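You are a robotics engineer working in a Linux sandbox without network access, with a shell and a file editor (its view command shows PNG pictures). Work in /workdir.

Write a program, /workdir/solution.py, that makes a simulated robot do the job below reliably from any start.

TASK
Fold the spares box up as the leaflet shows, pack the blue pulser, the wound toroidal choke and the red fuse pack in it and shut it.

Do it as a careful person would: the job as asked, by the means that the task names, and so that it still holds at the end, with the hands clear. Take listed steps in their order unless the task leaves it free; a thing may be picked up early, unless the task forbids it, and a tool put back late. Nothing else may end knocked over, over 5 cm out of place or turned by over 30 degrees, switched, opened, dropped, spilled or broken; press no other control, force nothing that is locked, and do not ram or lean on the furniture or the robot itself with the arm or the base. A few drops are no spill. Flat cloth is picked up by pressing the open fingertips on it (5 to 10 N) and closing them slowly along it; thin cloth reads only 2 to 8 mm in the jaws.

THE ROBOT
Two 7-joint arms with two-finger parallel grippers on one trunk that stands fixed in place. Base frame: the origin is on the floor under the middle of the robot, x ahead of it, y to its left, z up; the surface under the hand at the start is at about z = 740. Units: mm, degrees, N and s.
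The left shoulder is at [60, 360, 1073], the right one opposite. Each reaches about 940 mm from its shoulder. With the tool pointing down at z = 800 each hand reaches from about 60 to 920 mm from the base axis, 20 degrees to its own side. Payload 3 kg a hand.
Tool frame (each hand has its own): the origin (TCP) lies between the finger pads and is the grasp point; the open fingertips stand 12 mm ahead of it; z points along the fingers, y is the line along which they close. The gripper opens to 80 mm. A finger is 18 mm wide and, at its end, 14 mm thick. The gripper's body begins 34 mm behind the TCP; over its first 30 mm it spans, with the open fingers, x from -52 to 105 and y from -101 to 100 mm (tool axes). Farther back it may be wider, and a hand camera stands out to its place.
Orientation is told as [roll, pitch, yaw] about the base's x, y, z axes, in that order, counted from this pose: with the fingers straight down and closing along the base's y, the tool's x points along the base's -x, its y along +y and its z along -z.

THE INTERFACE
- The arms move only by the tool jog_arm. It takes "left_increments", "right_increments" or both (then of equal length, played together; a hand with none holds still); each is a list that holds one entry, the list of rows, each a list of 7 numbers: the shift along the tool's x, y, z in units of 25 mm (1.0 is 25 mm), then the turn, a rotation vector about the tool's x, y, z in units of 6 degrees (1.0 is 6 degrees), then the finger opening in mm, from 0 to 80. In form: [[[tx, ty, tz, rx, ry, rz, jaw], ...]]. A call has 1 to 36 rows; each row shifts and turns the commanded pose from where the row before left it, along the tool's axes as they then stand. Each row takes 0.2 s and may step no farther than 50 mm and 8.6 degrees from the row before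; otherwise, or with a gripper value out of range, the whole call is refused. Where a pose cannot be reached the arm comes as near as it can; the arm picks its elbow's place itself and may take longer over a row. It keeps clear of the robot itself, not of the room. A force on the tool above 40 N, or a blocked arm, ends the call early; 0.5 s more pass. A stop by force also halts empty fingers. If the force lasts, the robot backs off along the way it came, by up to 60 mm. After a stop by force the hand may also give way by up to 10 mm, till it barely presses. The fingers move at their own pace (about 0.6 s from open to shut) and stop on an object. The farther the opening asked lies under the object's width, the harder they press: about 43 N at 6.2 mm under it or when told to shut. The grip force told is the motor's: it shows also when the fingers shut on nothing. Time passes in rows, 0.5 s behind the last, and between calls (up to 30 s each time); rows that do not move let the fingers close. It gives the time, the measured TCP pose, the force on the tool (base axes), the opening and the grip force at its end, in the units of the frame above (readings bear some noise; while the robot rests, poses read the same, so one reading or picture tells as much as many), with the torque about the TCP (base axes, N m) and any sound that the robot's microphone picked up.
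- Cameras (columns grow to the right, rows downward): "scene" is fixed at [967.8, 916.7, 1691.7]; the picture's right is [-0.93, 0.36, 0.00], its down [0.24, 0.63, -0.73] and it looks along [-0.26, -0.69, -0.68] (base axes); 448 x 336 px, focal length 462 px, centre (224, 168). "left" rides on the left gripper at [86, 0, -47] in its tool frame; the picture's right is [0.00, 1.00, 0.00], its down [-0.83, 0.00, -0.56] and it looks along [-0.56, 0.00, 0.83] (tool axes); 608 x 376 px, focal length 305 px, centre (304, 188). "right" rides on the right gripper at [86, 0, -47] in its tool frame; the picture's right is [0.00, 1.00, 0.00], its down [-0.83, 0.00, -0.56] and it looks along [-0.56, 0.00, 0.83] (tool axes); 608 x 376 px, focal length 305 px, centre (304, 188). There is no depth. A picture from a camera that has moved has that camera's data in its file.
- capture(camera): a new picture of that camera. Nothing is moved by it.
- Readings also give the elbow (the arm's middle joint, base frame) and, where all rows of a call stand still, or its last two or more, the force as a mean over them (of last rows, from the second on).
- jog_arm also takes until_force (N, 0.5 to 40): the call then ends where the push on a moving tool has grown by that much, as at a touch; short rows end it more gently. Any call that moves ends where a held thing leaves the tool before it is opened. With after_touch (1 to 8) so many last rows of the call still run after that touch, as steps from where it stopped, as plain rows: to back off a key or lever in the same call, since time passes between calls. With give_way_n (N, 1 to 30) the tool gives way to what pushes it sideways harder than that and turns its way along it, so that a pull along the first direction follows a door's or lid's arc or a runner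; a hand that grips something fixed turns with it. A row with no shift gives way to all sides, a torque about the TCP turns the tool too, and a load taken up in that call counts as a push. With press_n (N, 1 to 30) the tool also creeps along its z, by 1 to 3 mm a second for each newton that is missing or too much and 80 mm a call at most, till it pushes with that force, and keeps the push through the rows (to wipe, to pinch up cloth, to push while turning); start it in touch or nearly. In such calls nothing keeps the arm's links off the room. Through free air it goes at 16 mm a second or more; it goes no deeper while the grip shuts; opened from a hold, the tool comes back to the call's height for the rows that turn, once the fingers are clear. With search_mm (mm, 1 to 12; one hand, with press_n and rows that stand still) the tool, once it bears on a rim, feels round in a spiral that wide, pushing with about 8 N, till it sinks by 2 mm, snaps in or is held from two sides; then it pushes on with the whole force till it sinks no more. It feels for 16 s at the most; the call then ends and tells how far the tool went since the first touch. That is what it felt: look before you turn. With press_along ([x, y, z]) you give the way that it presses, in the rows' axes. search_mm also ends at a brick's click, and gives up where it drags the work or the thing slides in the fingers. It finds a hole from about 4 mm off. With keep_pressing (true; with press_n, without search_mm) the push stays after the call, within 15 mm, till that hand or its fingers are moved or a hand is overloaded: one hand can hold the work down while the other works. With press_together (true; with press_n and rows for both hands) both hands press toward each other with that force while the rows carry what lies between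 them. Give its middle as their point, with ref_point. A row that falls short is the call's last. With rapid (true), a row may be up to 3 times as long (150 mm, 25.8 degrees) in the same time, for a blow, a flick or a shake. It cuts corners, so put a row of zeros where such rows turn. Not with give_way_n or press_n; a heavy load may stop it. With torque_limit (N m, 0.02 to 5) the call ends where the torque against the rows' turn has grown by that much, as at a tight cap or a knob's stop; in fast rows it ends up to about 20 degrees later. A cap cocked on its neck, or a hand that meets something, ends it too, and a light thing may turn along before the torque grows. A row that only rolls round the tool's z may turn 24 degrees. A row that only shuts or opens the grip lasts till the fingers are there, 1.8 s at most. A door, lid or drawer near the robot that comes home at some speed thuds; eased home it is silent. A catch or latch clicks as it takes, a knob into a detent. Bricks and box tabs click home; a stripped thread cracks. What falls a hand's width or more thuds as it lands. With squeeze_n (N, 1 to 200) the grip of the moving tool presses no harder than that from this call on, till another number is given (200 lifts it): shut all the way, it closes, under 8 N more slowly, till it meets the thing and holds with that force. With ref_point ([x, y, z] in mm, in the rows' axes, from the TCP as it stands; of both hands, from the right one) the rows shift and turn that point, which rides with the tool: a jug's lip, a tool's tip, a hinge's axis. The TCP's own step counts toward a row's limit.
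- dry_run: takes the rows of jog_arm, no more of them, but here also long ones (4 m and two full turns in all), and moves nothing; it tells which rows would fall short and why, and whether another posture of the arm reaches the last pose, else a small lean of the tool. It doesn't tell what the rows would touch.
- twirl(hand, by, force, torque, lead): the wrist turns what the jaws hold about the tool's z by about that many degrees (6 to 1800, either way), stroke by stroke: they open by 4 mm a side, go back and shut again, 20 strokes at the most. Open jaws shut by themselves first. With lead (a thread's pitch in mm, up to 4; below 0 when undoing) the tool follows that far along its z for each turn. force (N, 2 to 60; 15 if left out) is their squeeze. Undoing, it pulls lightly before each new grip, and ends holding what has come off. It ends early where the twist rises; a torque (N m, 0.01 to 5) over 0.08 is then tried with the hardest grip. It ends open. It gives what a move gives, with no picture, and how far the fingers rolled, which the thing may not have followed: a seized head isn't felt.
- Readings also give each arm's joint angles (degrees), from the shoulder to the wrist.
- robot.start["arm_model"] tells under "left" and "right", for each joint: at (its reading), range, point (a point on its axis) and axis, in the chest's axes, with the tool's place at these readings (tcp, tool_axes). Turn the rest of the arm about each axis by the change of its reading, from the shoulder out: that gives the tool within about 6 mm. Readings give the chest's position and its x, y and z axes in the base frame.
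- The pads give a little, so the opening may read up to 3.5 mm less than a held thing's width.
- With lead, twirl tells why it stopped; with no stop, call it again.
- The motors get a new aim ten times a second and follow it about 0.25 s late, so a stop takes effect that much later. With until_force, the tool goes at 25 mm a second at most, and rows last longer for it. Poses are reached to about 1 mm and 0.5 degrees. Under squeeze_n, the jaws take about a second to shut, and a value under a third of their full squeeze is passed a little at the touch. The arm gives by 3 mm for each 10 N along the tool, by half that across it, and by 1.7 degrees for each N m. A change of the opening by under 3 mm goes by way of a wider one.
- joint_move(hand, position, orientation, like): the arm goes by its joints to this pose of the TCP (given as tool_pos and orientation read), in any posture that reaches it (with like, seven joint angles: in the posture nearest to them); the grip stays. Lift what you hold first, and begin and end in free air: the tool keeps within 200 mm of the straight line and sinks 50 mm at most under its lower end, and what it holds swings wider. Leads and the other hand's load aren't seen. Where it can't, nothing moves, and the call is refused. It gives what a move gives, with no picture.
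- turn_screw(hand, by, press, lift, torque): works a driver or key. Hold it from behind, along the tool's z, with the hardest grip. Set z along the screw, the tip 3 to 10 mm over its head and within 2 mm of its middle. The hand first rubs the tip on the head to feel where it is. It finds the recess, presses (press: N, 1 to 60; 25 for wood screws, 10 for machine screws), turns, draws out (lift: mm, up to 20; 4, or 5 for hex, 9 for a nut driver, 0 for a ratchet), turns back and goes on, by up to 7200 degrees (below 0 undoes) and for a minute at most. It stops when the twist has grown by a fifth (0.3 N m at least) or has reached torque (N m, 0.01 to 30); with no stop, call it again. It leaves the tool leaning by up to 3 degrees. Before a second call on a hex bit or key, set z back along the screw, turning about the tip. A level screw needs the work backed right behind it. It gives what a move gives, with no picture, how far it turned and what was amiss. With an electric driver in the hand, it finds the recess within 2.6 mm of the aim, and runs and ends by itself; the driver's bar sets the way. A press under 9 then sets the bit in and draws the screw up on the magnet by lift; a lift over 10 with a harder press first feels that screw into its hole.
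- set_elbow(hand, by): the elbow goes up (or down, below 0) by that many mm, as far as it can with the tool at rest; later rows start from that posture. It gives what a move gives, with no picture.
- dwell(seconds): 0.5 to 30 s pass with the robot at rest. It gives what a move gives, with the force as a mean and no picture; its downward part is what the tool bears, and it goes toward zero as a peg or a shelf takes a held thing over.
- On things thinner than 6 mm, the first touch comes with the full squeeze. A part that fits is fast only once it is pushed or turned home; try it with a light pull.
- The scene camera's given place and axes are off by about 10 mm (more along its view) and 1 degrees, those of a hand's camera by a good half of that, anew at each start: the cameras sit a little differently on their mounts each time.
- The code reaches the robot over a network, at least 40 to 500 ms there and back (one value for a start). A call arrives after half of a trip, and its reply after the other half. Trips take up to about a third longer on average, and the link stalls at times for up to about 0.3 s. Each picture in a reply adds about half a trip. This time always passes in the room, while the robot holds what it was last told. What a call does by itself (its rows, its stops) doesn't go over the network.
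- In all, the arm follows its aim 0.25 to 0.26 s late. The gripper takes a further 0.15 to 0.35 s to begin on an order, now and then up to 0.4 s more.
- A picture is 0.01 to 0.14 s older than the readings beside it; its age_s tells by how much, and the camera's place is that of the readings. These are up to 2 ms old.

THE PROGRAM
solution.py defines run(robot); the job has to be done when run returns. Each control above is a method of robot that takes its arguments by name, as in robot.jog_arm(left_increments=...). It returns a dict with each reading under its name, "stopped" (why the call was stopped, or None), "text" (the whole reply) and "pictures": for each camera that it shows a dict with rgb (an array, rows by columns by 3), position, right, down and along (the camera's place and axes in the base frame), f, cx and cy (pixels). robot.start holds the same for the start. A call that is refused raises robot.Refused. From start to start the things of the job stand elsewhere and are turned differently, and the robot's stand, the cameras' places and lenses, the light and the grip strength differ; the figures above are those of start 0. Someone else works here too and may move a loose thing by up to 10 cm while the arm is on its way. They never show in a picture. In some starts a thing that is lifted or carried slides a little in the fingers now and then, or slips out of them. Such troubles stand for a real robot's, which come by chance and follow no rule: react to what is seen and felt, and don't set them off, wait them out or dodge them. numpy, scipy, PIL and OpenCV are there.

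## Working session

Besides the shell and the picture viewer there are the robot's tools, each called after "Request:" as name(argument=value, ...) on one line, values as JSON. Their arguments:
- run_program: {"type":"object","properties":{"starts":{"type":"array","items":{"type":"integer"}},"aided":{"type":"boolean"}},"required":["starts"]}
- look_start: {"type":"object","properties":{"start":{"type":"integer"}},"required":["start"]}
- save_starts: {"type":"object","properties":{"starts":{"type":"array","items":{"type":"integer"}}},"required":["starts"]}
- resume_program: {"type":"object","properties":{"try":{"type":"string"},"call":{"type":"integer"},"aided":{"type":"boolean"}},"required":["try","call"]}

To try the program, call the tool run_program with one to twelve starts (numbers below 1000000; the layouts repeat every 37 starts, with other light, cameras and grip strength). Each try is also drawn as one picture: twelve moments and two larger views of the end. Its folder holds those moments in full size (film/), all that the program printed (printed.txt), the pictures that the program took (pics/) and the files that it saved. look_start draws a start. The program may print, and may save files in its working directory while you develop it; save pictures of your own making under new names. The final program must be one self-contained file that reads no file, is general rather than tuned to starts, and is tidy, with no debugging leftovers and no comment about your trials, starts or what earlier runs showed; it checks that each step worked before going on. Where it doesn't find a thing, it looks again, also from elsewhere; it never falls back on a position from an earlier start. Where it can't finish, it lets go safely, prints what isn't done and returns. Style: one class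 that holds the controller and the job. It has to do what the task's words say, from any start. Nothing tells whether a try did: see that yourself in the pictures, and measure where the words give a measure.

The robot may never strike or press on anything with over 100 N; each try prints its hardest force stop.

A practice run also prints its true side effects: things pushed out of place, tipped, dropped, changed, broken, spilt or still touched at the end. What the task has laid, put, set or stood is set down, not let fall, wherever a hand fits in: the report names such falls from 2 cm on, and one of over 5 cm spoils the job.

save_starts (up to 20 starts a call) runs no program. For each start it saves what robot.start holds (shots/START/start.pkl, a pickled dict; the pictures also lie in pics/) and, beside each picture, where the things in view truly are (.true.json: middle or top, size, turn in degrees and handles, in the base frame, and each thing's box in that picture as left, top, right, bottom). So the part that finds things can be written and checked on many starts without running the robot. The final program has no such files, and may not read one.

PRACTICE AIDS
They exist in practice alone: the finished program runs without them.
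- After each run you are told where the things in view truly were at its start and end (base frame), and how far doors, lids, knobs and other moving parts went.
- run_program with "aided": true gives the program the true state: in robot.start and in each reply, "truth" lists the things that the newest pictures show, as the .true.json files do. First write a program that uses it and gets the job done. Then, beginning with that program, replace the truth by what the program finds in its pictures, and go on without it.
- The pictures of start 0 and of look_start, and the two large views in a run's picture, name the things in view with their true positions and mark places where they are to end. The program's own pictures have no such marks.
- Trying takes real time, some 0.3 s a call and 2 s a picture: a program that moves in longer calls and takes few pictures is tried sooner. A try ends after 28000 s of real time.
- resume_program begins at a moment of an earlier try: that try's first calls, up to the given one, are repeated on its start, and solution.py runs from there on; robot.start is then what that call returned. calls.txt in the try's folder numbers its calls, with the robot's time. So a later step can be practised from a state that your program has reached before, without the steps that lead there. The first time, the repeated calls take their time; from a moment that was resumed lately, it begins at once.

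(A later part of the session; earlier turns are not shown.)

```bash
cd /workdir && cat src/d_job.py src/e_run.py
```

```text
    # ------------------------------------------------------------------ folding

    def step(self, what, done, action, expected=None, tries=3):
        """Repeats an action until the pictures show that it has worked. It should leave panels at the expected angles."""
        for _ in range(tries):
            if done():
                return
            try:
                action()
            except InterruptedError as trouble:
                print(f'{what}: {trouble}')
                self.let_go()
            self.rise()
            self.survey(expected or {})
        if not done():
            raise RuntimeError(what)

    def crowding(self, axis):
        """From 0 to 1, how much room to the side the far arm needs when the hands work along the box's x or y."""
        in_line = self.box_axes[:2, axis] @ unit(self.origin[:2]) * (-1, 1)[axis]
        far_hand = self.lid_hand if in_line > 0 else self.tray_hand
        return np.interp(abs(in_line), {'left': (.85, 1), 'right': (.55, .92)}[far_hand], (0, 1))

    def stagger(self):
        return 15 + 30 * self.crowding(1)

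    def crease(self, panel):
        """Hand, point on the crease, outward azimuth, width and the hand's lean along the crease, to its own side."""
        if panel == 'flap':
            return self.lid_hand, vec(-15, FLAP_Y), 90, FLAP_WIDTH, vec(-14, 0)
        side = -1 if 'left' in panel else 1
        hand = self.lid_hand if side < 0 else self.tray_hand
        if 'side' in panel:
            def room(y):
                pose = self.in_base(hand, vec(side * (SIDE_X + SIDE_WIDTH + 16), y, 0, 90 - 90 * side, 0, 0, 30))
                return min(8, self.clearance(hand, pose, self.obstacles())) - abs(y + side * 30 * self.crowding(0)) / 20

            return hand, vec(side * SIDE_X, max(range(-50, 51, 5), key=room)), 90 - 90 * side, SIDE_WIDTH, vec(0, 0)
        if side < 0:
            return hand, vec(-WING_X, 200 + 25 * self.crowding(0)), 180, WING_WIDTH, vec(0, 0)
        return hand, vec(WING_X, 200), 0, WING_WIDTH, vec(0, -12)

    def lift_edge(self, hand, across, outward, width, angle, crush=0):
        """Catches a flat panel's edge by friction and bends it up, so that a gap stays under it.

        The finger's arc shrinks by crush on the way, which drives the crease down onto the table.
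        """
        for _ in range(3):
            self.skim_table(hand, across(0, 0)['z'])
            depth = self.bear_on(hand, lambda d: across(FINGER + width - d, SKIM), vec(*outward, 0), 6, 13)
            arc = [(width - crush * ramp(a, 8, 40)) * heading(a) for a in (2, 5, 8, 12, *range(17, angle + 1, 7))]
            self.go(hand, *(across(FINGER + out - depth, SKIM + up) for out, up in arc))
            caught = self.force(hand) @ vec(*outward, 1) > 3
            self.origin = self.origin - self.box_axes[:, :2] @ outward * (depth - 3)
            self.go(hand, across(width + 17, 4 + width * sin(angle), n=3), across(width + 17, 7, n=2),
                    across(width + 17, 2.5, n=2))
            if caught:
                return

    def fold_panel(self, panel, bend_to, lean, hold_at, hold_lean):
        """Folds a side, wing or flap by bend_to degrees, from which it springs back by about two fifths."""
        hand, hinge, az, width, sway = self.crease(panel)
        outward, dip = heading(az), FINGER_END * sin(np.linalg.norm(sway))

        def across(distance, z, tilt=0, **more):
            lx, ly = tilt * outward + sway
            return to(*(hinge + outward * distance), z + dip, lx=lx, ly=ly, **more)

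        def under_edge(angle):
            return across(FINGER + (width - 4) * cos(angle), max(2.5, (width - 4) * sin(angle) - 6.5),
                          np.interp(angle, (12, 60), (0, min(lean, 10))))

        def on_face(angle, **more):
            radius, off = .66 * width, CARD / 2 + FINGER * abs(sin(angle + lean))
            return across(radius * cos(angle) + off * sin(angle), radius * sin(angle) - off * cos(angle), lean, **more)

        lx, ly = -hold_lean * outward
        hold = to(*hinge + hold_at, az=az + 180, lx=lx, ly=ly, jaw=80 if 'side' in panel else 60)
        now = self.angle[panel]
        first = float(np.clip(now - 15, 12, 60))
        start = across(width - 4, 7) if now < 10 else across(width * cos(now) + 15, under_edge(first)['z'] - dip)
        self.hold_and_reach(hand, dict(start, az=az, jaw=0 if dip else 30), hold)
        if now < 10:  # coming from over the card, the fingers cannot land on a part that lies close by
            self.go(hand, across(width + 15, 7, n=4), across(width + 15, 4, n=2), across(width + 15, SKIM, n=4))
            self.lift_edge(hand, across, outward, width, 38)
        path = [dict(under_edge(first), n=3)] + [under_edge(a) for a in np.linspace(first, 76, 8)[1:]]
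        if bend_to > 90:
            sweep = np.linspace(95, bend_to, 2 + int(bend_to - 95) // 15)
            path += [on_face(a, n=2 if a < 135 else 5) for a in sweep] + [to(n=14)]
            path += [on_face(a) for a in sweep[::-2]] + [across(22, .8 * width, lean, n=2)]
        self.go(hand, *path, across(width + 15, width, n=3))

    def fold_sides(self):
        left, right, y = 'left side', 'right side', 65 * self.crowding(0)
        self.step('raising the first side', lambda: self.angle[left] > 22,
                  lambda: self.fold_panel(left, 76, 10, (112, -y), 8), {left: 38})
        self.step('folding the second side', lambda: self.angle[right] > 72,
                  lambda: self.fold_panel(right, 156, 15, (-115, y), 12), {right: 82, 'right front ear': -25, 'right back ear': -25})
        self.step('folding the first side', lambda: self.angle[left] > 72,
                  lambda: self.fold_panel(left, 156, 20, (128, -y), 5), {left: 82, 'left front ear': -20, 'left back ear': -20})

    def fold_ear(self, ear, side, end):
        """Swings an ear inward with the pad of the outer finger; low at first, lest the side lean in."""
        hand, jaw, bend_to = self.lid_hand if end > 0 else self.tray_hand, 32, 154

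        def at(angle, z):
            off = CARD / 2 + 7 * abs(cos(angle)) + FINGER * abs(sin(angle))
            return to(side * (SIDE_X - 40 * sin(angle) + off * cos(angle) - 7 - jaw / 2),
                      end * (EAR_Y + 40 * cos(angle) + off * sin(angle)), z)

        hold = to(end * min(self.stagger(), 35), -end * 115, az=-end * 90, lx=0, ly=-end * 18, jaw=70)
        gap = 7 + SIDE_WIDTH * max(0, cos(self.angle[PANELS[ear][0]]))
        start = dict(at(min(-20, self.angle[ear]), 11), az=end * 90, lx=0, ly=end * 12, jaw=jaw + 2 * gap)
        self.hold_and_reach(hand, start, hold)
        self.go(hand, to(jaw=jaw, n=2), *(at(a, 11) for a in (-15, 0, 15, 30, 45)), at(60, 14), at(75, 18), at(90, 20),
                *(at(a, 20) for a in np.linspace(102, bend_to, 5)), to(n=18),
                *(at(a, 24) for a in np.linspace(bend_to - 15, 45, 5)))

    def fold_ears(self):
        for end, name in ((-1, 'front'), (1, 'back')):
            for side, ear in ((-1, f'left {name} ear'), (1, f'right {name} ear')):
                self.step(f'folding a {name} ear', lambda: self.angle[ear] > 73, lambda: self.fold_ear(ear, side, end), {ear: 85})

    def back_hold(self):
        return to(-self.stagger(), 114, az=90, lx=0, ly=20, jaw=50)

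    def curl_front(self):
        """Creases the inner wall and stands it up. Pushing down on its edge keeps the narrow wall top from giving way."""
        hand, width = self.tray_hand, 46

        def across(distance, z, **more):
            return to(0, -INNER_Y - distance, z, **more)

        def on_edge(angle):
            overlap = np.interp(angle, (25, 90), (5, 18))
            return across(FINGER - 4 + width * cos(angle), max(2.5, 2 + width * sin(angle) - overlap))

        def on_face(angle):
            return across(*(vec(FINGER, 3) + 27 * heading(angle) + CARD / 2 * heading(angle - 90)), n=2)

        now = self.front_slope()
        first = float(np.clip(now - 20, 12, 50))
        start = across(width + 15, SKIM if now < 12 else on_edge(first)['z'], az=-90, lx=0, ly=0, jaw=12)
        self.hold_and_reach(hand, start, self.back_hold(), press=25)
        if now < 12:
            self.lift_edge(hand, across, vec(0, -1), width, 66, crush=5)
        self.go(hand, dict(on_edge(first), n=3), *(on_edge(a) for a in np.linspace(first, 90, 10)[1:]),
                *(on_face(a) for a in (115, 132, 149)), to(n=8), across(2, 32, n=2), across(28, 55, n=2))

    def front_slope(self):
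        return sum(self.angle[panel] for panel in FRONT)

    def raise_front(self):
        hand = self.tray_hand

        def at(angle):
            return to(0, -WALL_Y - 50 * cos(angle) + 20 * sin(angle / 9), 22 + 49 * sin(angle), ly=angle / 9)

        self.hold_and_reach(hand, to(0, -135, 22, az=0, lx=0, ly=0, jaw=60), self.back_hold())
        self.go(hand, to(y=-130, jaw=0, n=6), *(at(a) for a in np.linspace(10, 88, 9)), to(n=10),
                to(y=-105, jaw=70, ly=0, n=4), to(y=-115, z=110, n=2))

    def roll_front(self):
        """Stands the front wall up, rolls the inner wall over the ears and down, and presses its tabs into the slots."""
        hand, x = self.tray_hand, max(0, self.stagger() - 22)

        def pad(y, z, lean=-15, jaw=60, n=2):
            """Places the end of the inner finger's pad."""
            return to(x, y - jaw / 2 * cos(lean), z + jaw / 2 * sin(lean), ly=lean, jaw=jaw, n=n)

        on_back_ears = to(0, EAR_Y + 2, az=90, lx=0, ly=20, jaw=80)
        self.hold_and_reach(hand, dict(pad(-155, 57, jaw=20), az=0, lx=0), on_back_ears, height=48, press=12)
        self.go(self.lid_hand, to(y=EAR_Y - 1, z=42, jaw=61, n=5))
        self.go(hand, pad(-124, 58, n=3), pad(-103, 65), pad(-70, 66, n=3), pad(-58, 55), pad(-54, 42),
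                pad(-52, 29, jaw=52), pad(-51, 18, -16, 46, 3))
        told = self.go(hand, to(y=-73, z=13, jaw=0, n=3), to(n=2))
        told += self.go(hand, to(y=-EAR_Y, z=11, ly=-8, n=4))
        told += self.go(hand, to(y=-EAR_Y, z=10, ly=0, n=4))
        self.go(self.lid_hand, to(y=84, z=56, n=2), to(-20, 115, 80, n=2))
        for depth in (7, 9, 11):  # the palm presses; in a slack grip that bears on the outside, the tabs can find their slots
            told += self.go(hand, to(z=3, n=3))
            told += self.go(hand, to(y=2 - EAR_Y, n=3), to(y=6 - EAR_Y, z=-depth, n=6), to(n=4), squeeze_n=2)
            told += self.go(hand, to(z=2, n=3), to(y=-EAR_Y, n=2), squeeze_n=200)
            if 'click' in told:
                break
        self.go(hand, to(z=9, n=2), to(jaw=70, n=4))
        if 'click' in told:  # a last press on its top sets the double wall square
            self.go(hand, to(z=62, n=3), to(jaw=0, n=5), to(y=1 - EAR_Y, z=55, n=2))
            self.bear_on(hand, lambda depth: to(z=52 - depth), vec(0, 0, 1), 11, 32)

    def fold_front(self):
        def edge_height():
            return self.outlines(self.angle)['inner wall'][1, 2] - TABLE

        self.step('lifting the inner wall', lambda: self.front_slope() > 55, self.curl_front, dict(zip(FRONT, (0, 15, 58))))
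        self.step('raising the front wall', lambda: edge_height() > 68, self.raise_front, dict(zip(FRONT, (41, 12, 38))))
        self.step('locking the inner wall', lambda: self.front_slope() > 255, self.roll_front, dict(zip(FRONT, (89, 85, 95))))

    def slide_needed(self, lid_places, tray_places, most, height):
        """The slide along y that brings these (x, y, az, lx, ly) in easy reach, with room for the hands from that height up.

        It had best end no farther than most from the first place.
        """
        slid, obstacles = self.box_axes[:, 1] @ (self.origin - self.first_origin), self.obstacles()

        def drawbacks(slide):
            poses = [(hand, self.in_base(hand, vec(x, y + slide, 0, *turn, 30)))
                     for hand, places in ((self.lid_hand, lid_places), (self.tray_hand, tray_places)) for x, y, *turn in places]
            stretches = [self.stretch(hand, pose) for hand, pose in poses]
            room = min(10, *(self.clearance(hand, self.backed(pose, height), obstacles) for hand, pose in poses))
            astray = max(most, slid + slide) - min(0, slide) / 2
            return max(ARM_SPAN, *stretches), astray - 2 * room, -min(ARM_CRAMPED, *stretches), abs(slide)

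        best = min(np.arange(-260, 240, 5.), key=drawbacks)
        return best if abs(best) > 18 or drawbacks(0)[0] > ARM_SPAN + 5 else 0

    def slide_blank(self, distance):
        """Draws the flat blank along its own length, with the fingertips of both hands pressed on it."""
        y = 0 if distance > 0 else -115
        places = self.station({self.lid_hand: to(-35, y + 240, az=90, lx=0, ly=0, jaw=60),
                               self.tray_hand: to(35, y, az=-90, lx=0, ly=0, jaw=60)})
        self.move({hand: [dict(place, z=12), to(z=5, n=3), to(z=0, n=3),
                          to(y=place['y'] + distance, n=int(abs(distance) / 8) + 2), to(z=12, n=3)]
                   for hand, place in places.items()})
        self.origin = self.origin + self.box_axes[:, 1] * distance * .8

    def slide_tray(self, distance):
        """Draws the box along its own length by its front wall."""
        hand, grip, rows = self.tray_hand, to(0, -EAR_Y, az=0, lx=0, ly=0, jaw=50), int(abs(distance) / 20) + 2
        self.station({hand: grip, self.lid_hand: to(-70, 130 + max(distance, 0), az=90, lx=0, ly=0, jaw=50)})
        self.go(hand, dict(grip, z=22, n=5), to(jaw=0, n=5), to(y=distance - EAR_Y, n=rows), to(n=2), to(jaw=50, n=4))
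        self.origin = self.origin + self.box_axes[:, 1] * distance

    def bring_in_reach(self, slide, *needs):
        self.step('sliding the box into reach', lambda: not self.slide_needed(*needs), lambda: slide(self.slide_needed(*needs)))

    def raise_lid(self):
        """Folds the back wall: one hand holds a side down while the other swings the lid up by its flap.

        That opens the flap's crease, so the flap is bent over again on the way back.
        """
        hand, holder, room = self.lid_hand, self.tray_hand, self.crowding(0)
        top, top_lean = 96 - 12 * room, 30 - 16 * room
        now = max(0, self.angle['back wall'] + .75 * self.angle['lid'] - 2)

        def at(angle, lean, **more):
            tip = vec(WALL_Y, CARD / 2) + (FLAP_Y - WALL_Y + 2 * ramp(angle, 25, top)) * heading(angle) + 19 * heading(90 + lean)
            return to(-46, *tip, lx=0, ly=-lean, **more)

        self.station({hand: dict(at(now, 0), y=at(now, 0)['y'] + 8, az=180, jaw=60),
                      holder: to(SIDE_X, -51, az=-90, lx=0, ly=-16 - 12 * room + 14 * self.crowding(1), jaw=40)})
        self.move({hand: [to(z=at(now, 0)['z'], n=5), at(now, 0, jaw=0, n=6)],
                   holder: [to(z=33, n=5), to(jaw=0, n=6), to(z=26, n=3)]})
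        self.free_z = 200.0
        with contextlib.suppress(InterruptedError):  # a swing that is cut short still has to be eased back
            self.go(hand, *(at(a, top_lean * ramp(a, 25, top)) for a in np.linspace(now + 6, top, 19)), to(n=17), resumes=1)
        pose = self.place(hand)
        back = [at(*stage) for stage in np.linspace((azimuth(pose[1:3] - (WALL_Y, 0)) - 9, -pose[5]), (14, 47), 17)]
        self.go(hand, *back, to(n=11), *back[:-6:-1], at(34, 36, n=3), at(30, 12, n=6), to(jaw=60, n=4), to(z=self.free_z, n=3))
        self.go(holder, to(z=33, n=2), to(jaw=40, n=3))

    def fold_lid(self):
        self.bring_in_reach(self.slide_tray, [(-134, 200, 180, 0, 0), (-15, 332, 90, -14, 0)],
                            [(134, 200, 0, 0, -12), (47, 192, 0, 16, 0), (0, -EAR_Y, 0, 0, 0)], -70, 0)
        self.step('folding the flap', lambda: self.angle['flap'] > 52,
                  lambda: self.fold_panel('flap', 112, 15, (self.stagger() + 10, -103), 0), {'flap': 64})
        room = self.crowding(0)
        for wing, lean, hold_at in (('left wing', 11 + 5 * room, (124, -8 - 25 * room)), ('right wing', 11, (-124, 22 * room))):
            self.step('folding a wing', lambda: self.angle[wing] > 87,
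                      lambda: self.fold_panel(wing, 178, lean, hold_at, lean), {wing: 95})
        self.bring_in_reach(self.slide_tray, [(-35, 283, 180, 0, 0), (-25, 285, 90, 0, 22)], [(25, -125, -90, 0, -18)], 15, 30)

    def fold_tray(self):
        self.bring_in_reach(self.slide_blank, [(-145, 0, 180, 0, 0), (90, 107, 90, 0, 12), (-90, 107, 90, 0, 12)],
                            [(145, 0, 0, 0, 0), (-90, -107, -90, 0, -12), (90, -107, -90, 0, -12), (0, -165, 0, 0, -15)], 40, HIGH_Z)
        self.fold_sides()
        self.fold_ears()
        self.fold_front()

    # ------------------------------------------------------------------ packing

    def obstacles(self, part=None, back_wall=None):
        """Points on the other parts, on the leaflet and, with its back wall at that angle, on the box."""
        outlines = [rectangle(centre, yaw, size, TABLE + size[2])
                    for name, (centre, yaw, size) in self.parts.items() if name != part]
        if back_wall is not None:
            outlines += self.outlines(dict(self.angle, **{'back wall': back_wall})).values()
        outlines += list(np.linspace(self.leaflet[:2], self.leaflet[:1:-1], 12))
        return np.concatenate([along_outline(outline, 15)[0] for outline in outlines])

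    def clearance(self, hand, pose, points):
        """The least gap between these points and the hand or forearm. Shut jaws are taken to hold a part."""
        axes, span = self.tool_axes(pose), pose[6] / 2 + FINGER_END
        fingers = ((-FINGER, FINGER), (-span, span), (4, 46)) if pose[6] else ((-32, 32), (-42, 42), (-4, 46))
        boxes = np.array(HAND_BOXES + [fingers])
        outside = abs(((points - pose[:3]) @ axes * (1, 1, -1))[:, None] - boxes.mean(2)) - np.ptp(boxes, axis=2) / 2
        gap = (np.linalg.norm(np.maximum(outside, 0), axis=2) + np.minimum(outside.max(2), 0)).min()
        wrist = self.wrist(hand, pose)
        forearm = unit(SHOULDER[hand] - wrist)
        nearest = wrist + np.outer(np.clip((points - wrist) @ forearm, -50, 400), forearm)
        to_own_shoulder = (np.linalg.norm((vec(wrist, pose[:3]) - SHOULDER[hand])[:, :2], axis=1) - (0, 70)).min()
        return min(gap, np.linalg.norm(points - nearest, axis=1).min() - 70, (to_own_shoulder - 250) / 3)

    def cheapest(self, options, points, room):
        """Of options (cost, hand, poses), the best once a lack of room around the poses is added to the cost."""
        best = np.inf, None, None
        for cost, hand, poses in sorted(options, key=lambda option: option[0]):
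            total = cost
            for pose in poses:
                if total < best[0]:
                    total = max(total, cost + 3 * (room - self.clearance(hand, pose, points)))
            if total < best[0]:
                best = total, hand, poses
        return best

    def plan_grasp(self, part, back_wall):
        """The least awkward grasp as (cost, hand, pose). A far part is taken with the wrist leaning back."""
        centre, yaw, size = self.parts[part]
        options = []
        for hand, turn in itertools.product(HANDS, range(0, 360, 15)):
            skew, az = abs(wrap(4 * turn)) / 4, wrap(yaw + turn, MID_AZIMUTH[hand])
            jaw, twist = min(80, size[0] * abs(sin(turn)) + size[1] * abs(cos(turn)) + 20), abs(az - MID_AZIMUTH[hand])
            for lean, short in ((0, 0), (-10, 0), (10, 0), (20, 0), (30, 0), (40, 0), (42, 10)):
                tip = centre + vec(*-short * heading(az), max(4, 2 + FINGER * abs(sin(lean)), size[2] - 30))
                pose = vec(*tip, az, *-lean * heading(az), jaw)
                if self.stretch(hand, pose) < ARM_SPAN + 5 and twist < 150:
                    cost = .6 * abs(lean) + .7 * skew + short + twist / 40
                    cost += (hand == 'left') * (8 + max(0, -centre[1]) / 5)
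                    options.append((cost, hand, [pose + vec(0, 0, up, 0, 0, 0, 0) for up in (0, 50, 100)] + [self.backed(pose, 76)]))
        if not options:
            raise RuntimeError(f'reaching the {part}')
        cost, hand, poses = self.cheapest(options, self.obstacles(part, back_wall), 10)
        return cost, hand, poses[0]

    def plan_carry(self, part, back_wall, hand, grasp, x, y, az):
        """A low way from a grasp to over a place, as (cost, poses). The hand comes upright on the way."""
        start, options = self.in_box(grasp), []
        low = 84 + np.hypot(*start[4:6]) / 2
        if abs(self.resolve(hand, to(az=az))[3] - MID_AZIMUTH[hand]) > 150:
            az += 180
        for z, turn, (share_x, share_y), out in itertools.product(
                (low, 130, 200), (0, -40, 40, -80, 80), ((.5, .5), (0, .7), (0, .2), (.7, 0)), (0, -30, 30, 70)):
            via = start[:2] + (vec(x, y) - start[:2]) * (share_x, share_y) + (out * np.sign(start[0]), 0)
            pose, poses = vec(*grasp[:2], TABLE + z, *grasp[3:6], 0), []
            for waypoint in (to(*via, az=start[3] + turn, lx=start[4] / 2, ly=start[5] / 2), to(x, y, lx=0, ly=0), to(az=az)):
                poses += self.interpolate(hand, [waypoint], pose)
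                pose = poses[-1]
            strain = max(0, *(self.stretch(hand, pose) - ARM_SPAN - 5 for pose in poses))
            options.append(((z - low) / 4 + len(poses) / 8 + abs(out) / 30 + 20 * strain, hand, poses))
        return self.cheapest(options, self.obstacles(part, back_wall), 12)[::2]

    def park(self, hand):
        """Takes a hand away from the other one, then up and out to its own side."""
        back, out = (PARKING[hand] - self.origin) @ self.box_axes
        if np.linalg.norm(self.in_box(self.aim[hand])[:3] - out) > 30:
            aside = to(y=min(0, self.place(hand)[1])) if hand == self.tray_hand else to()
            self.travel(hand, self.upward(hand), aside, to(*back[:2], lx=0, ly=0), to(*back), to(*out))

    def backed(self, pose, rise):
        """The pose drawn back along the tool until it is that much higher."""
        axis = self.tool_axes(pose)[:, 2]
        return pose + vec(*axis * rise / axis[2], 0, 0, 0, 0)

    def hover(self, hand, pose):
        """Takes one hand to a pose by a high way, with the other out of its way."""
        way = []
        self.park(self.other(hand))
        if np.linalg.norm((pose - self.aim[hand])[[0, 1, 3]]) > 25:
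            way = [self.within_reach(hand, dict(self.waypoint(end), z=HIGH_Z)) for end in (self.aim[hand], pose)]
        self.travel(hand, *way, dict(self.waypoint(pose), n=3))

    def pick(self, part):
        """Grips a part, after a look from close by. Returns the hand and its pose."""
        _, hand, grasp = self.plan_grasp(part, self.angle['back wall'])
        for _ in range(4):
            self.hover(hand, self.backed(grasp, 76))
            self.locate(part, hand)
            _, hand, grasp = self.plan_grasp(part, self.angle['back wall'])
            if np.linalg.norm((self.backed(grasp, 76) - self.aim[hand])[[0, 1, 3]]) < 20:
                break
        self.hover(hand, self.backed(grasp, 76))
        self.go(hand, dict(self.waypoint(self.backed(grasp, 32)), n=2), resumes=0)
        self.go(hand, dict(self.waypoint(grasp), n=4), until_force=5, resumes=0)
        self.go(hand, to(jaw=0, n=4), resumes=0)
        if not min(self.parts[part][2][:2]) - 7 < self.reading[hand + '_width'] < grasp[6] - 5:
            raise InterruptedError('the grasp missed')
        self.carrier = hand
        return hand, grasp

    def transfer(self, part, x, y, az, floor):
        """Carries a part to a place and sets it down with a light grip, in which it can settle flat."""
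        hand, grasp = self.pick(part)
        width = self.reading[hand + '_width']
        _, poses = self.plan_carry(part, self.angle['back wall'], hand, grasp, x, y, az)
        way = [self.waypoint(pose) for pose in poses]
        self.travel(hand, to(z=way[0]['z'], n=3), *way, to(z=floor + 12 + np.hypot(*grasp[4:6]) / 2, n=3))
        self.parts[part] = self.origin + self.box_axes @ (x, y, floor), *self.parts[part][1:]
        self.go(hand, to(n=2), to(z=floor + 3.5, n=5), squeeze_n=8, resumes=0)
        self.carrier = None
        self.go(hand, to(jaw=min(80, width + 10), n=4), to(z=75, n=4), squeeze_n=200)
        self.locate(part, hand)

    def let_go(self):
        """Opens the hands, after lowering a part that is held until it touches down."""
        for hand in HANDS:
            jaw = max(70, self.aim[hand][6])
            if hand == self.carrier and self.reading[hand + '_width'] > 15:
                self.jog({hand: self.interpolate(hand, [to(z=5, n=12)])}, until_force=3)
                jaw = min(80, self.reading[hand + '_width'] + 16)
            self.jog({hand: self.interpolate(hand, [to(jaw=jaw, n=4)])}, squeeze_n=200)
        self.carrier = None

    def barred_by_lid(self, part):
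        def cost(back_wall):
            grasp_cost, hand, grasp = self.plan_grasp(part, back_wall)
            return grasp_cost + self.plan_carry(part, back_wall, hand, grasp, *PLACES[part])[0]

        return cost(42) > cost(self.angle['back wall']) + 18

    def fetch(self, part):
        """Brings a part beside the box; toward the leaflet, since the table may end on the other side."""
        side = np.sign(self.box_axes[:, 0] @ (self.leaflet.mean(0) - self.origin))
        others = [centre for name, (centre, _, _) in self.parts.items() if name != part]

        def room(y):
            spot = self.origin + self.box_axes @ (side * 124, y, 0)
            return min([np.linalg.norm(spot - other) for other in others] + [90]) - abs(y - 30) / 10

        self.transfer(part, side * 124, max(range(-40, 71, 10), key=room), 90 + 90 * side, 0)

    def packed(self, part):
        """Whether a part lies about in its place, out of the way of the lid, its flap and its wings."""
        centre, yaw, size = self.parts[part]
        corners = ((rectangle(centre, yaw, size, TABLE) - self.origin) @ self.box_axes)[:, :2]
        clear = size[2] < 44 and abs(corners[:, 0]).max() < 72 and corners[:, 1].min() > -65
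        return clear and np.linalg.norm(corners.mean(0) - PLACES[part][:2]) < 20

    def pack(self):
        for part in PARTS.keys() - self.parts.keys():
            self.seek(part)
        for part in PARTS:
            self.step(f'fetching the {part}', lambda: not self.barred_by_lid(part), lambda: self.fetch(part))
        self.step('folding the back wall', lambda: self.lid_slope() > 14, self.raise_lid, dict(zip(BACK, (24, 0, 66))))
        for part in PARTS:
            self.step(f'packing the {part}', lambda: self.packed(part), lambda: self.transfer(part, *PLACES[part], CARD))

    # ------------------------------------------------------------------ shutting

    def shut_lid(self):
        """One hand swings the lid over; the other keeps the box from sliding and then tucks the flap in."""
        pusher, tucker, x = self.lid_hand, self.tray_hand, 26
        rest = min(self.lid_slope(), 35)
        wall_rises = (rest, 98) if self.angle['lid'] < 18 else (70, 155)  # a creased lid draws the wall up later

        def on_lid(slope, **more):
            wall = np.interp(slope, wall_rises, (rest, 90))
            lean = np.interp(slope, (130, 158, 170, 178), (22, 31, 31, 22))
            along, overlap = max(slope, 90 - lean), np.interp(slope, (55, 90), (20, 42))
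            corner = vec(WALL_Y, CARD / 2) + (TOP_Y - WALL_Y) * heading(wall) + (FLAP_Y - TOP_Y) * heading(slope)
            off = CARD / 2 + FINGER * abs(sin(along + lean))
            return to(-x, *corner - overlap * heading(along) + off * heading(along - 90), ly=lean, **more)

        def tuck(y, z, n=3):
            return to(x, y - FINGER * cos(18), z - FINGER * sin(18), n=n)

        start, to_shoulder = on_lid(rest - 3), unit(((SHOULDER[tucker] - self.origin) @ self.box_axes)[:2] - (x, -100))
        sway = 22 * to_shoulder[0] * max(0, -to_shoulder[1])  # leaning straight toward the shoulder keeps the elbow in
        start['y'] += 12 + FLAP_WIDTH * cos(rest + 50)
        self.station({pusher: dict(start, az=90, lx=0, jaw=40), tucker: dict(tuck(-100, 30), az=-90, lx=0, ly=0, jaw=0)})
        self.move({pusher: [dict(start, n=6)], tucker: [tuck(-100, 110), dict(tuck(-100, 75), lx=sway, ly=-18)]})
        self.untwist(tucker)
        self.go(tucker, tuck(-100, 30), tuck(-82, 30))
        self.go(pusher, *(on_lid(a) for a in np.linspace(rest - 3, 130, 21)))
        self.go(tucker, tuck(-118, 30), tuck(-118, 70))
        self.go(pusher, *(on_lid(a) for a in np.linspace(135, 158, 6)))
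        for reach in (-62, -55, -49):
            self.go(tucker, tuck(reach, 69, 8))
            self.move({pusher: [on_lid(166, n=5), to(n=2)], tucker: [tuck(reach, 66, 5)]})
            if self.force(pusher)[2] < 10:
                break
            self.go(pusher, on_lid(158, n=2))
        self.move({pusher: [on_lid(170, n=4)], tucker: [tuck(-69, 65, 4)]})
        self.go(tucker, tuck(-100, 66))
        self.go(pusher, on_lid(176, n=3), on_lid(180, n=4), to(n=10))
        self.move({pusher: [to(z=75, n=3), to(y=130, z=150, ly=8, n=5)], tucker: [to(n=5), to(y=-70, z=130, lx=0, ly=0, n=6)]})

    def lid_slope(self):
        return self.angle['back wall'] + self.angle['lid']

    def is_shut(self):
        return self.lid_slope() > 173 and self.angle['back wall'] > 78

    def run(self):
        try:
            self.find_all()
            self.fold_tray()
            self.fold_lid()
            self.pack()
            self.step('shutting the lid', self.is_shut, self.shut_lid, dict(zip(BACK, (89, 92, 87))))
        except (RuntimeError, InterruptedError, self.robot.Refused) as trouble:
            print(f'Not done: {trouble}, and all that follows it.')
            with contextlib.suppress(InterruptedError, self.robot.Refused):
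                self.let_go()
                self.rise()

def run(robot):
    BoxPacker(robot).run()
```

```bash
cd /workdir && cat src/c_vision.py
```

```text
    # ------------------------------------------------------------------ seeing the box

    def panel_frames(self, angles):
        """For each panel, the axes and shift that take it from the flat blank to its place in the base frame."""
        frames = {}
        for name, (parent, point, axis, _) in PANELS.items():
            turn, (axes, shift) = rotation(axis * angles[name]), frames[parent] if parent else (self.box_axes, self.origin)
            frames[name] = axes @ turn, axes @ (point - turn @ point) + shift
        return frames

    def outlines(self, angles):
        return {name: PANELS[name][3] @ axes.T + shift for name, (axes, shift) in self.panel_frames(angles).items()}

    def look(self, camera):
        return prepared(camera, self.robot.capture(camera=camera)['pictures'][camera])

    def camera(self, view):
        """A view's eye, axes and focal length, with the corrections found for its camera."""
        fix = self.camera_fix[view['camera']]
        return view['position'] + view['axes'] @ fix[:3], view['axes'] @ rotation(fix[3:6]), view['f'] * (1 + fix[6] / 100)

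    def project(self, view, points):
        eye, axes, focal = self.camera(view)
        seen = (points - eye) @ axes
        return focal * seen[..., :2] / np.maximum(seen[..., 2:], 1) + (view['cx'], view['cy'])

    def rays(self, view, pixels):
        eye, axes, focal = self.camera(view)
        return eye, (pixels - (view['cx'], view['cy'])) / focal @ axes[:, :2].T + axes[:, 2]

    def cast(self, frames, eye, rays):
        """How far each ray goes till it meets the box, and what it meets: BACKDROP, INNER_FACE or OUTER_FACE."""
        depth, face = np.full(len(rays), np.inf), np.full(len(rays), BACKDROP)
        for name, (axes, shift) in frames.items():
            corners = PANELS[name][3] @ axes.T + shift - eye
            walls = np.cross(corners, np.roll(corners, 1, 0))
            inside = np.flatnonzero((walls * np.sign(walls[0] @ corners[1]) @ rays.T > 0).all(0))
            height = corners[0] @ axes[:, 2]
            distance = height / (rays[inside] @ axes[:, 2])
            nearer = distance < depth[inside]
            depth[inside[nearer]], face[inside[nearer]] = distance[nearer], INNER_FACE if height < 0 else OUTER_FACE
        return depth, face

    def estimate(self):
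        return np.concatenate([self.origin[:2], [self.yaw, *self.angle.values()], *self.camera_fix.values()])

    def assume(self, estimate):
        self.origin, self.yaw = vec(*estimate[:2], TABLE), estimate[2]
        self.angle = dict(zip(PANELS, estimate[3:]))
        self.camera_fix = dict(zip(CAMERAS, estimate[3 + len(PANELS):].reshape(len(CAMERAS), -1)))

    def mismatch(self, views):
        """In how many grid points the pictures and the estimate differ about where the card's brown side shows."""
        frames = self.panel_frames(self.angle)
        return sum(abs((self.cast(frames, *self.rays(view, view['grid']))[1] == INNER_FACE) - view['brown']).sum()
                   for view in views)

    def search(self, views, shift, turn, panels, effort):
        """Seeks the box within this shift and turn of its last place, with these panels anywhere in their ranges."""
        start = self.estimate()
        free = [0, 1, 2] + [3 + list(PANELS).index(panel) for panel in panels]
        bounds = np.r_[start[:3, None] + np.outer((shift, shift, turn), (-1, 1)), ANGLE_LIMITS][free]

        def cost(values):
            estimate = start.copy()
            estimate[free] = values
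            self.assume(estimate)
            return self.mismatch(views) + 8 * np.sum(abs(values - start[free]) / np.ptp(bounds, axis=1))

        return cost(lowest(cost, bounds, start[free], effort))

    def edge_points(self):
        return np.concatenate([EDGE_SAMPLES[name] @ axes.T + shift for name, (axes, shift) in self.panel_frames(self.angle).items()])

    def edge_offsets(self, view, points, blur):
        """For pairs of points along edges: the normal in the picture, the way to the edge seen there, and its weight."""
        pixels = self.project(view, points)
        normals = (pixels[:, 1] - pixels[:, 0])[:, ::-1] * (1, -1)
        normals /= np.linalg.norm(normals, axis=1, keepdims=True) + 1e-9
        steps = np.arange(-2.5 * blur - 1, 2.5 * blur + 1.1, .5)
        lines = pixels[:, :1] + steps[:, None] * normals[:, None]
        light, warmth = (np.gradient(sample(view[key], lines), .5, axis=1) for key in ('light', 'warmth'))
        contrast = np.hypot(light, 1.5 * warmth)
        peaks = (contrast[:, 1:-1] > contrast[:, :-2]) & (contrast[:, 1:-1] >= contrast[:, 2:])
        weights = peaks * ramp(contrast[:, 1:-1], .012, .1) * np.exp(-.5 * (steps[1:-1] / blur) ** 2)
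        total = weights.sum(1)
        return normals, weights @ steps[1:-1] / (total + 1e-9), total / (total + .15)

    def in_sight(self, view, points, margin=3):
        pixels, eye = self.project(view, points), self.camera(view)[0]
        framed = ((pixels > margin) & (pixels < vec(*view['light'].shape[::-1]) - margin)).all(1)
        return framed & (self.cast(self.panel_frames(self.angle), eye, points - eye)[0] > .999)

    def refine(self, views, spread, blurs):
        """Draws the box's edges onto those in the pictures. Returns the misfit, and the share of edges that the hands see."""
        start, free = self.estimate(), np.flatnonzero(spread)
        for blur in blurs:
            estimate, points = self.estimate(), self.edge_points()
            shown = [self.in_sight(view, points[:, 0]) for view in views]
            found = [self.edge_offsets(view, points, blur) for view in views]

            def across(trial):
                self.assume(trial)
                moved = self.edge_points()[:, 0]
                return np.concatenate([(self.project(view, moved) * edges[0]).sum(1) for view, edges in zip(views, found)])

            slopes = (np.array([across(estimate + .1 * nudge) for nudge in np.eye(len(start))[free]]) - across(estimate)) / .1
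            offsets, weights = (np.concatenate([edges[i] for edges in found]) for i in (1, 2))
            weighted = slopes * weights * np.concatenate(shown) / (2 * blur) ** 2
            stiffness = spread[free] ** -2.
            estimate[free] += np.linalg.solve(weighted @ slopes.T + np.diag(stiffness),
                                              weighted @ offsets + stiffness * (start - estimate)[free])
            estimate[3:3 + len(PANELS)] = np.clip(estimate[3:3 + len(PANELS)], *ANGLE_LIMITS.T)
            self.assume(estimate)
        close = weights[np.concatenate([seen & (view['camera'] in HANDS) for view, seen in zip(views, shown)])]
        return np.sum(.8 - weights[np.concatenate(shown)]), close.sum() / (len(close) + 5)

    def find_blank(self, views):
        """Seeks the flat blank all over the table."""
        found = []
        for self.yaw in (0, 90, 180, 270):
            self.origin = vec(580, 0, TABLE)
            found.append((self.search(views, 280, 55, (), 12), self.yaw, self.origin))
        _, self.yaw, self.origin = min(found, key=lambda option: option[0])

    def calibrate(self, views):
        spread = np.r_[30, 30, 5, np.zeros(len(PANELS)), np.outer((1, 1, 2), CAMERA_SPREAD).ravel()]
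        return self.refine(views, spread, (14, 12, 10, 8, 8, 6, 6, 4, 4, 3, 3, 2, 2, 1.5, 1.5))[1]

    def fit_box(self, views, expected, shift=10, turn=4):
        """Fits the box from how it was and from how it should be now. Returns the share of edges that the best fit finds."""
        before, fits = self.estimate(), []
        for angles, free in (({}, ()), (expected, ()), (expected, expected))[:3 if expected else 1]:
            self.assume(before)
            self.angle.update(angles)
            self.search(views, shift, turn, free, 20 if free or shift > 10 else 6)
            loose = [12 if name in expected else 5 if abs(angle) > 8 else .5 for name, angle in self.angle.items()]
            spread = np.r_[5, 5, 2, 0, loose[1:], np.zeros(7 * len(CAMERAS))]
            misfit, share = self.refine(views, spread, (9, 7, 5, 5, 4, 3, 3, 2, 2, 1.5))
            fits.append((self.mismatch(views) + misfit, share, self.estimate()))
        _, share, estimate = min(fits, key=lambda fit: fit[0])
        self.assume(estimate)
        return share

    def look_from(self, height, lid_place, tray_place):
        places = {self.lid_hand: lid_place, self.tray_hand: tray_place}
        self.station({hand: dict(place, lx=0, ly=0, jaw=80) for hand, place in places.items()}, height)
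        return [self.look(hand) for hand in HANDS]

    def look_along(self):
        x = self.stagger() + 20
        return self.look_from(HIGH_Z, to(-x, 125, az=90), to(x, -115, az=-90))

    def look_over(self):
        """Pictures along and across the flat blank. The hands come in high, since the leaflet may stand under them."""
        def way_in(x, y, z):
            return to(z=max(z, LEAFLET[:, 2].max() + 30), n=3), to(*vec(x, y) * min(1, 280 / np.hypot(x, y)))

        self.move({hand: way_in(*self.place(hand)[:3]) for hand in HANDS})
        return self.look_along() + self.look_from(150.0, to(-130, 35, az=180), to(90, -35, az=0))

    # ------------------------------------------------------------------ seeing the other things

    def find_leaflet(self, views):
        """Seeks the rim of the leaflet's light face all around the box, first coarsely and then finely."""
        rim, directions = along_outline(LEAFLET, 40)
        inward = np.cross(unit(np.cross(directions[0], -directions[-1])), directions)
        blank_faces = [cv2.morphologyEx(view['light'], cv2.MORPH_CLOSE, np.ones((5, 5))) for view in views]

        def best_place(yaw, places, gap):
            axes, score = rotation((0, 0, yaw)), np.zeros(len(places))
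            for view, light in zip(views, blank_faces):
                inner, outer = (self.project(view, (places[:, None] + rim + inward * step) @ axes.T + self.origin) for step in (gap, -gap))
                framed = ((outer > 0) & (outer < light.shape[::-1])).all(2)
                rise = sample(light, inner) - sample(light, outer)
                score += (framed * np.clip(np.where(rim[:, 2] > 60, abs(rise) / 2, rise) - .04, -.1, .15)).sum(1)
            return score.max(), yaw, places[score.argmax()]

        yaw, place = 0, vec(0, 290, 0)
        for turns, (width, depth), gap in ((range(0, 360, 4), (300, 130), 14), (range(-5, 6), (27, 27), 5)):
            places = place + np.mgrid[-width:width:gap, -depth:depth:gap, :1].reshape(3, -1).T
            _, yaw, place = max((best_place(yaw + turn, places, gap) for turn in turns), key=lambda found: found[0])
        self.leaflet = (1.02 * LEAFLET + place - (0, 6, 0)) @ rotation((0, 0, yaw)).T + self.origin

    def blobs(self, view, part):
        """For each patch of the part's colour and about its size: where it would lie, and its hull."""
        colour = view['colours'][part].astype(np.uint8)
        reach = 3 if view['camera'] == 'scene' else 9
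        count, labels = cv2.connectedComponents(cv2.dilate(colour, np.ones((reach, reach))))
        for label in range(1, count):
            hull = cv2.convexHull(cv2.findNonZero(colour * (labels == label)))[:, 0]
            eye, ray = self.rays(view, (hull.min(0) + hull.max(0)) / 2)
            depth = (TABLE + 12 - eye[2]) / min(ray[2], -1e-3)
            spot = eye + depth * ray
            if np.linalg.norm(spot - self.first_origin) < 600 and 80 < cv2.contourArea(hull) * (depth / view['f']) ** 2 < 7000:
                boxed = (abs(self.box_axes.T @ (spot - self.origin)) < WALL_Y).all()
                yield vec(*spot[:2], TABLE + CARD * boxed), hull

    def fit_part(self, view, part, spot, hull, order):
        """The place and turn at which the part, with its axes in this order, covers the hull best.

        Both are cast from the eye onto a map of the surface below, where what is hidden doesn't count.
        Returns (share in common, centre, yaw, size).
        """
        size, (eye, rays) = vec(*PARTS[part])[order], self.rays(view, hull)

        def mapped(sight):
            points = (eye - spot + sight * (spot[2] - eye[2]) / np.minimum(sight[:, 2:], -.05))[:, 1::-1] + 90
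            return cv2.fillConvexPoly(np.zeros((180, 180), np.uint8), cv2.convexHull(np.int32(16 * points)), 1, shift=4) > 0

        def model(values):
            middle, axes = vec(*values[:2], spot[2] + size[2] / 2), rotation((0, 0, values[2]))[:, np.argsort(order)]
            return mapped(coloured_points(part, (eye - middle) @ axes) @ axes.T + middle - eye)

        def cost(values):
            covered = model(values)
            common, either, hidden, whole = map(np.count_nonzero, (covered & seen, covered & shown | seen, covered & ~shown, covered))
            return .15 * hidden / (whole + 1) - common / (either + 1)

        def around(guess, reach):
            return lowest(cost, guess[:, None] + np.outer(reach, (-1, 1)), guess, 20)

        seen = mapped(rays)
        shown = seen | self.in_sight(view, spot + np.mgrid[-90:90, -90:90, 2:3].reshape(3, -1).T, 0).reshape(seen.shape)
        rough = around(vec(*spot[:2], 0), (24, 24, 110))
        best = min((around(rough + (0, 0, turn), (8, 8, 12)) for turn in (0, 90)), key=cost)
        centre = vec(*best[:2], spot[2])
        yaw = self.base_yaw(view, centre) if part == 'wound toroidal choke' and order == FLAT else best[2]
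        return -cost(best) - .45 * np.mean(~shown[model(best)]), centre, yaw, size

    def base_yaw(self, view, centre):
        """The turn of the choke's square black base."""
        def contrast(yaw):
            inner, outer = (along_outline(rectangle(centre, yaw, (side, side, 0), centre[2] + 2), side / 11.5)[0] for side in (37, 47))
            light = sample(view['light'], self.project(view, np.stack([inner, outer])))
            return np.clip(light[1] - light[0], 0, .8).sum()

        return max(range(0, 90, 2), key=contrast)

    def find_part(self, part, views, least):
        """Takes the part's place from the best picture of it, if its shape fits that well. It is likeliest to lie flat."""
        found = False
        for view in views:
            for blob in self.blobs(view, part):
                fits = [self.fit_part(view, part, *blob, FLAT)]
                if view['camera'] in HANDS and fits[0][0] < .88:
                    tipped = (self.fit_part(view, part, *blob, order) for order in TIPPED)
                    fits += [fit for fit in tipped if fit[0] > .92]
                share, *place = max(fits, key=lambda fit: fit[0])
                share -= .1 * (view['camera'] == 'scene')
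                if share > least:
                    least, self.parts[part], found = share, place, True
        return found

    def seek(self, part):
        """Looks for a part with all cameras: at once, with the arms drawn back, and from over the box."""
        def draw_back():
            for hand in HANDS:
                self.park(hand)
                self.travel(hand, to(az=self.in_box(vec(0, 0, 0, 180, 0, 0, 0))[3]))

        def over_box():
            self.hover('left', vec(*self.origin[:2], TABLE + self.free_z, 180, 0, 0, 80))

        for move in (self.rise, draw_back, over_box):
            move()
            if self.find_part(part, [self.look(camera) for camera in CAMERAS], .5):
                return
        raise RuntimeError(f'finding the {part}')

    def locate(self, part, hand):
        if not self.find_part(part, [self.look(hand)], .6):
            self.seek(part)

    def find_all(self):
        """Finds the blank, sets the cameras right by it, and then finds the leaflet and the parts."""
        views = [prepared(camera, picture) for camera, picture in self.reading['pictures'].items()]
        for _ in range(3):
            self.find_blank(views)
            self.calibrate(views)
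            self.share_work()
            views += self.look_over()
            if self.calibrate(views) > GOOD_FIT:
                break
            views = [self.look(camera) for camera in CAMERAS]
            self.camera_fix = {camera: np.zeros(7) for camera in CAMERAS}
        else:
            raise RuntimeError('finding the blank')
        self.first_origin, self.free_z = self.origin, 130.0
        self.find_leaflet(views)
        for part in PARTS:
            self.find_part(part, views, .6)

    def survey(self, expected):
        """Finds the box again, farther off too if it has moved, and any part that is plainly in sight."""
        views = [self.look(camera) for camera in (CAMERAS if self.free_z > 150 else HANDS)]
        before = self.estimate()
        if self.fit_box(views, expected) < GOOD_FIT:
            self.assume(before)
            views += [self.look('scene')] + self.look_along()
            if self.fit_box(views, expected, 130, 35) < POOR_FIT:
                raise RuntimeError('finding the box again')
        for part in PARTS:
            self.find_part(part, views, .86)
```

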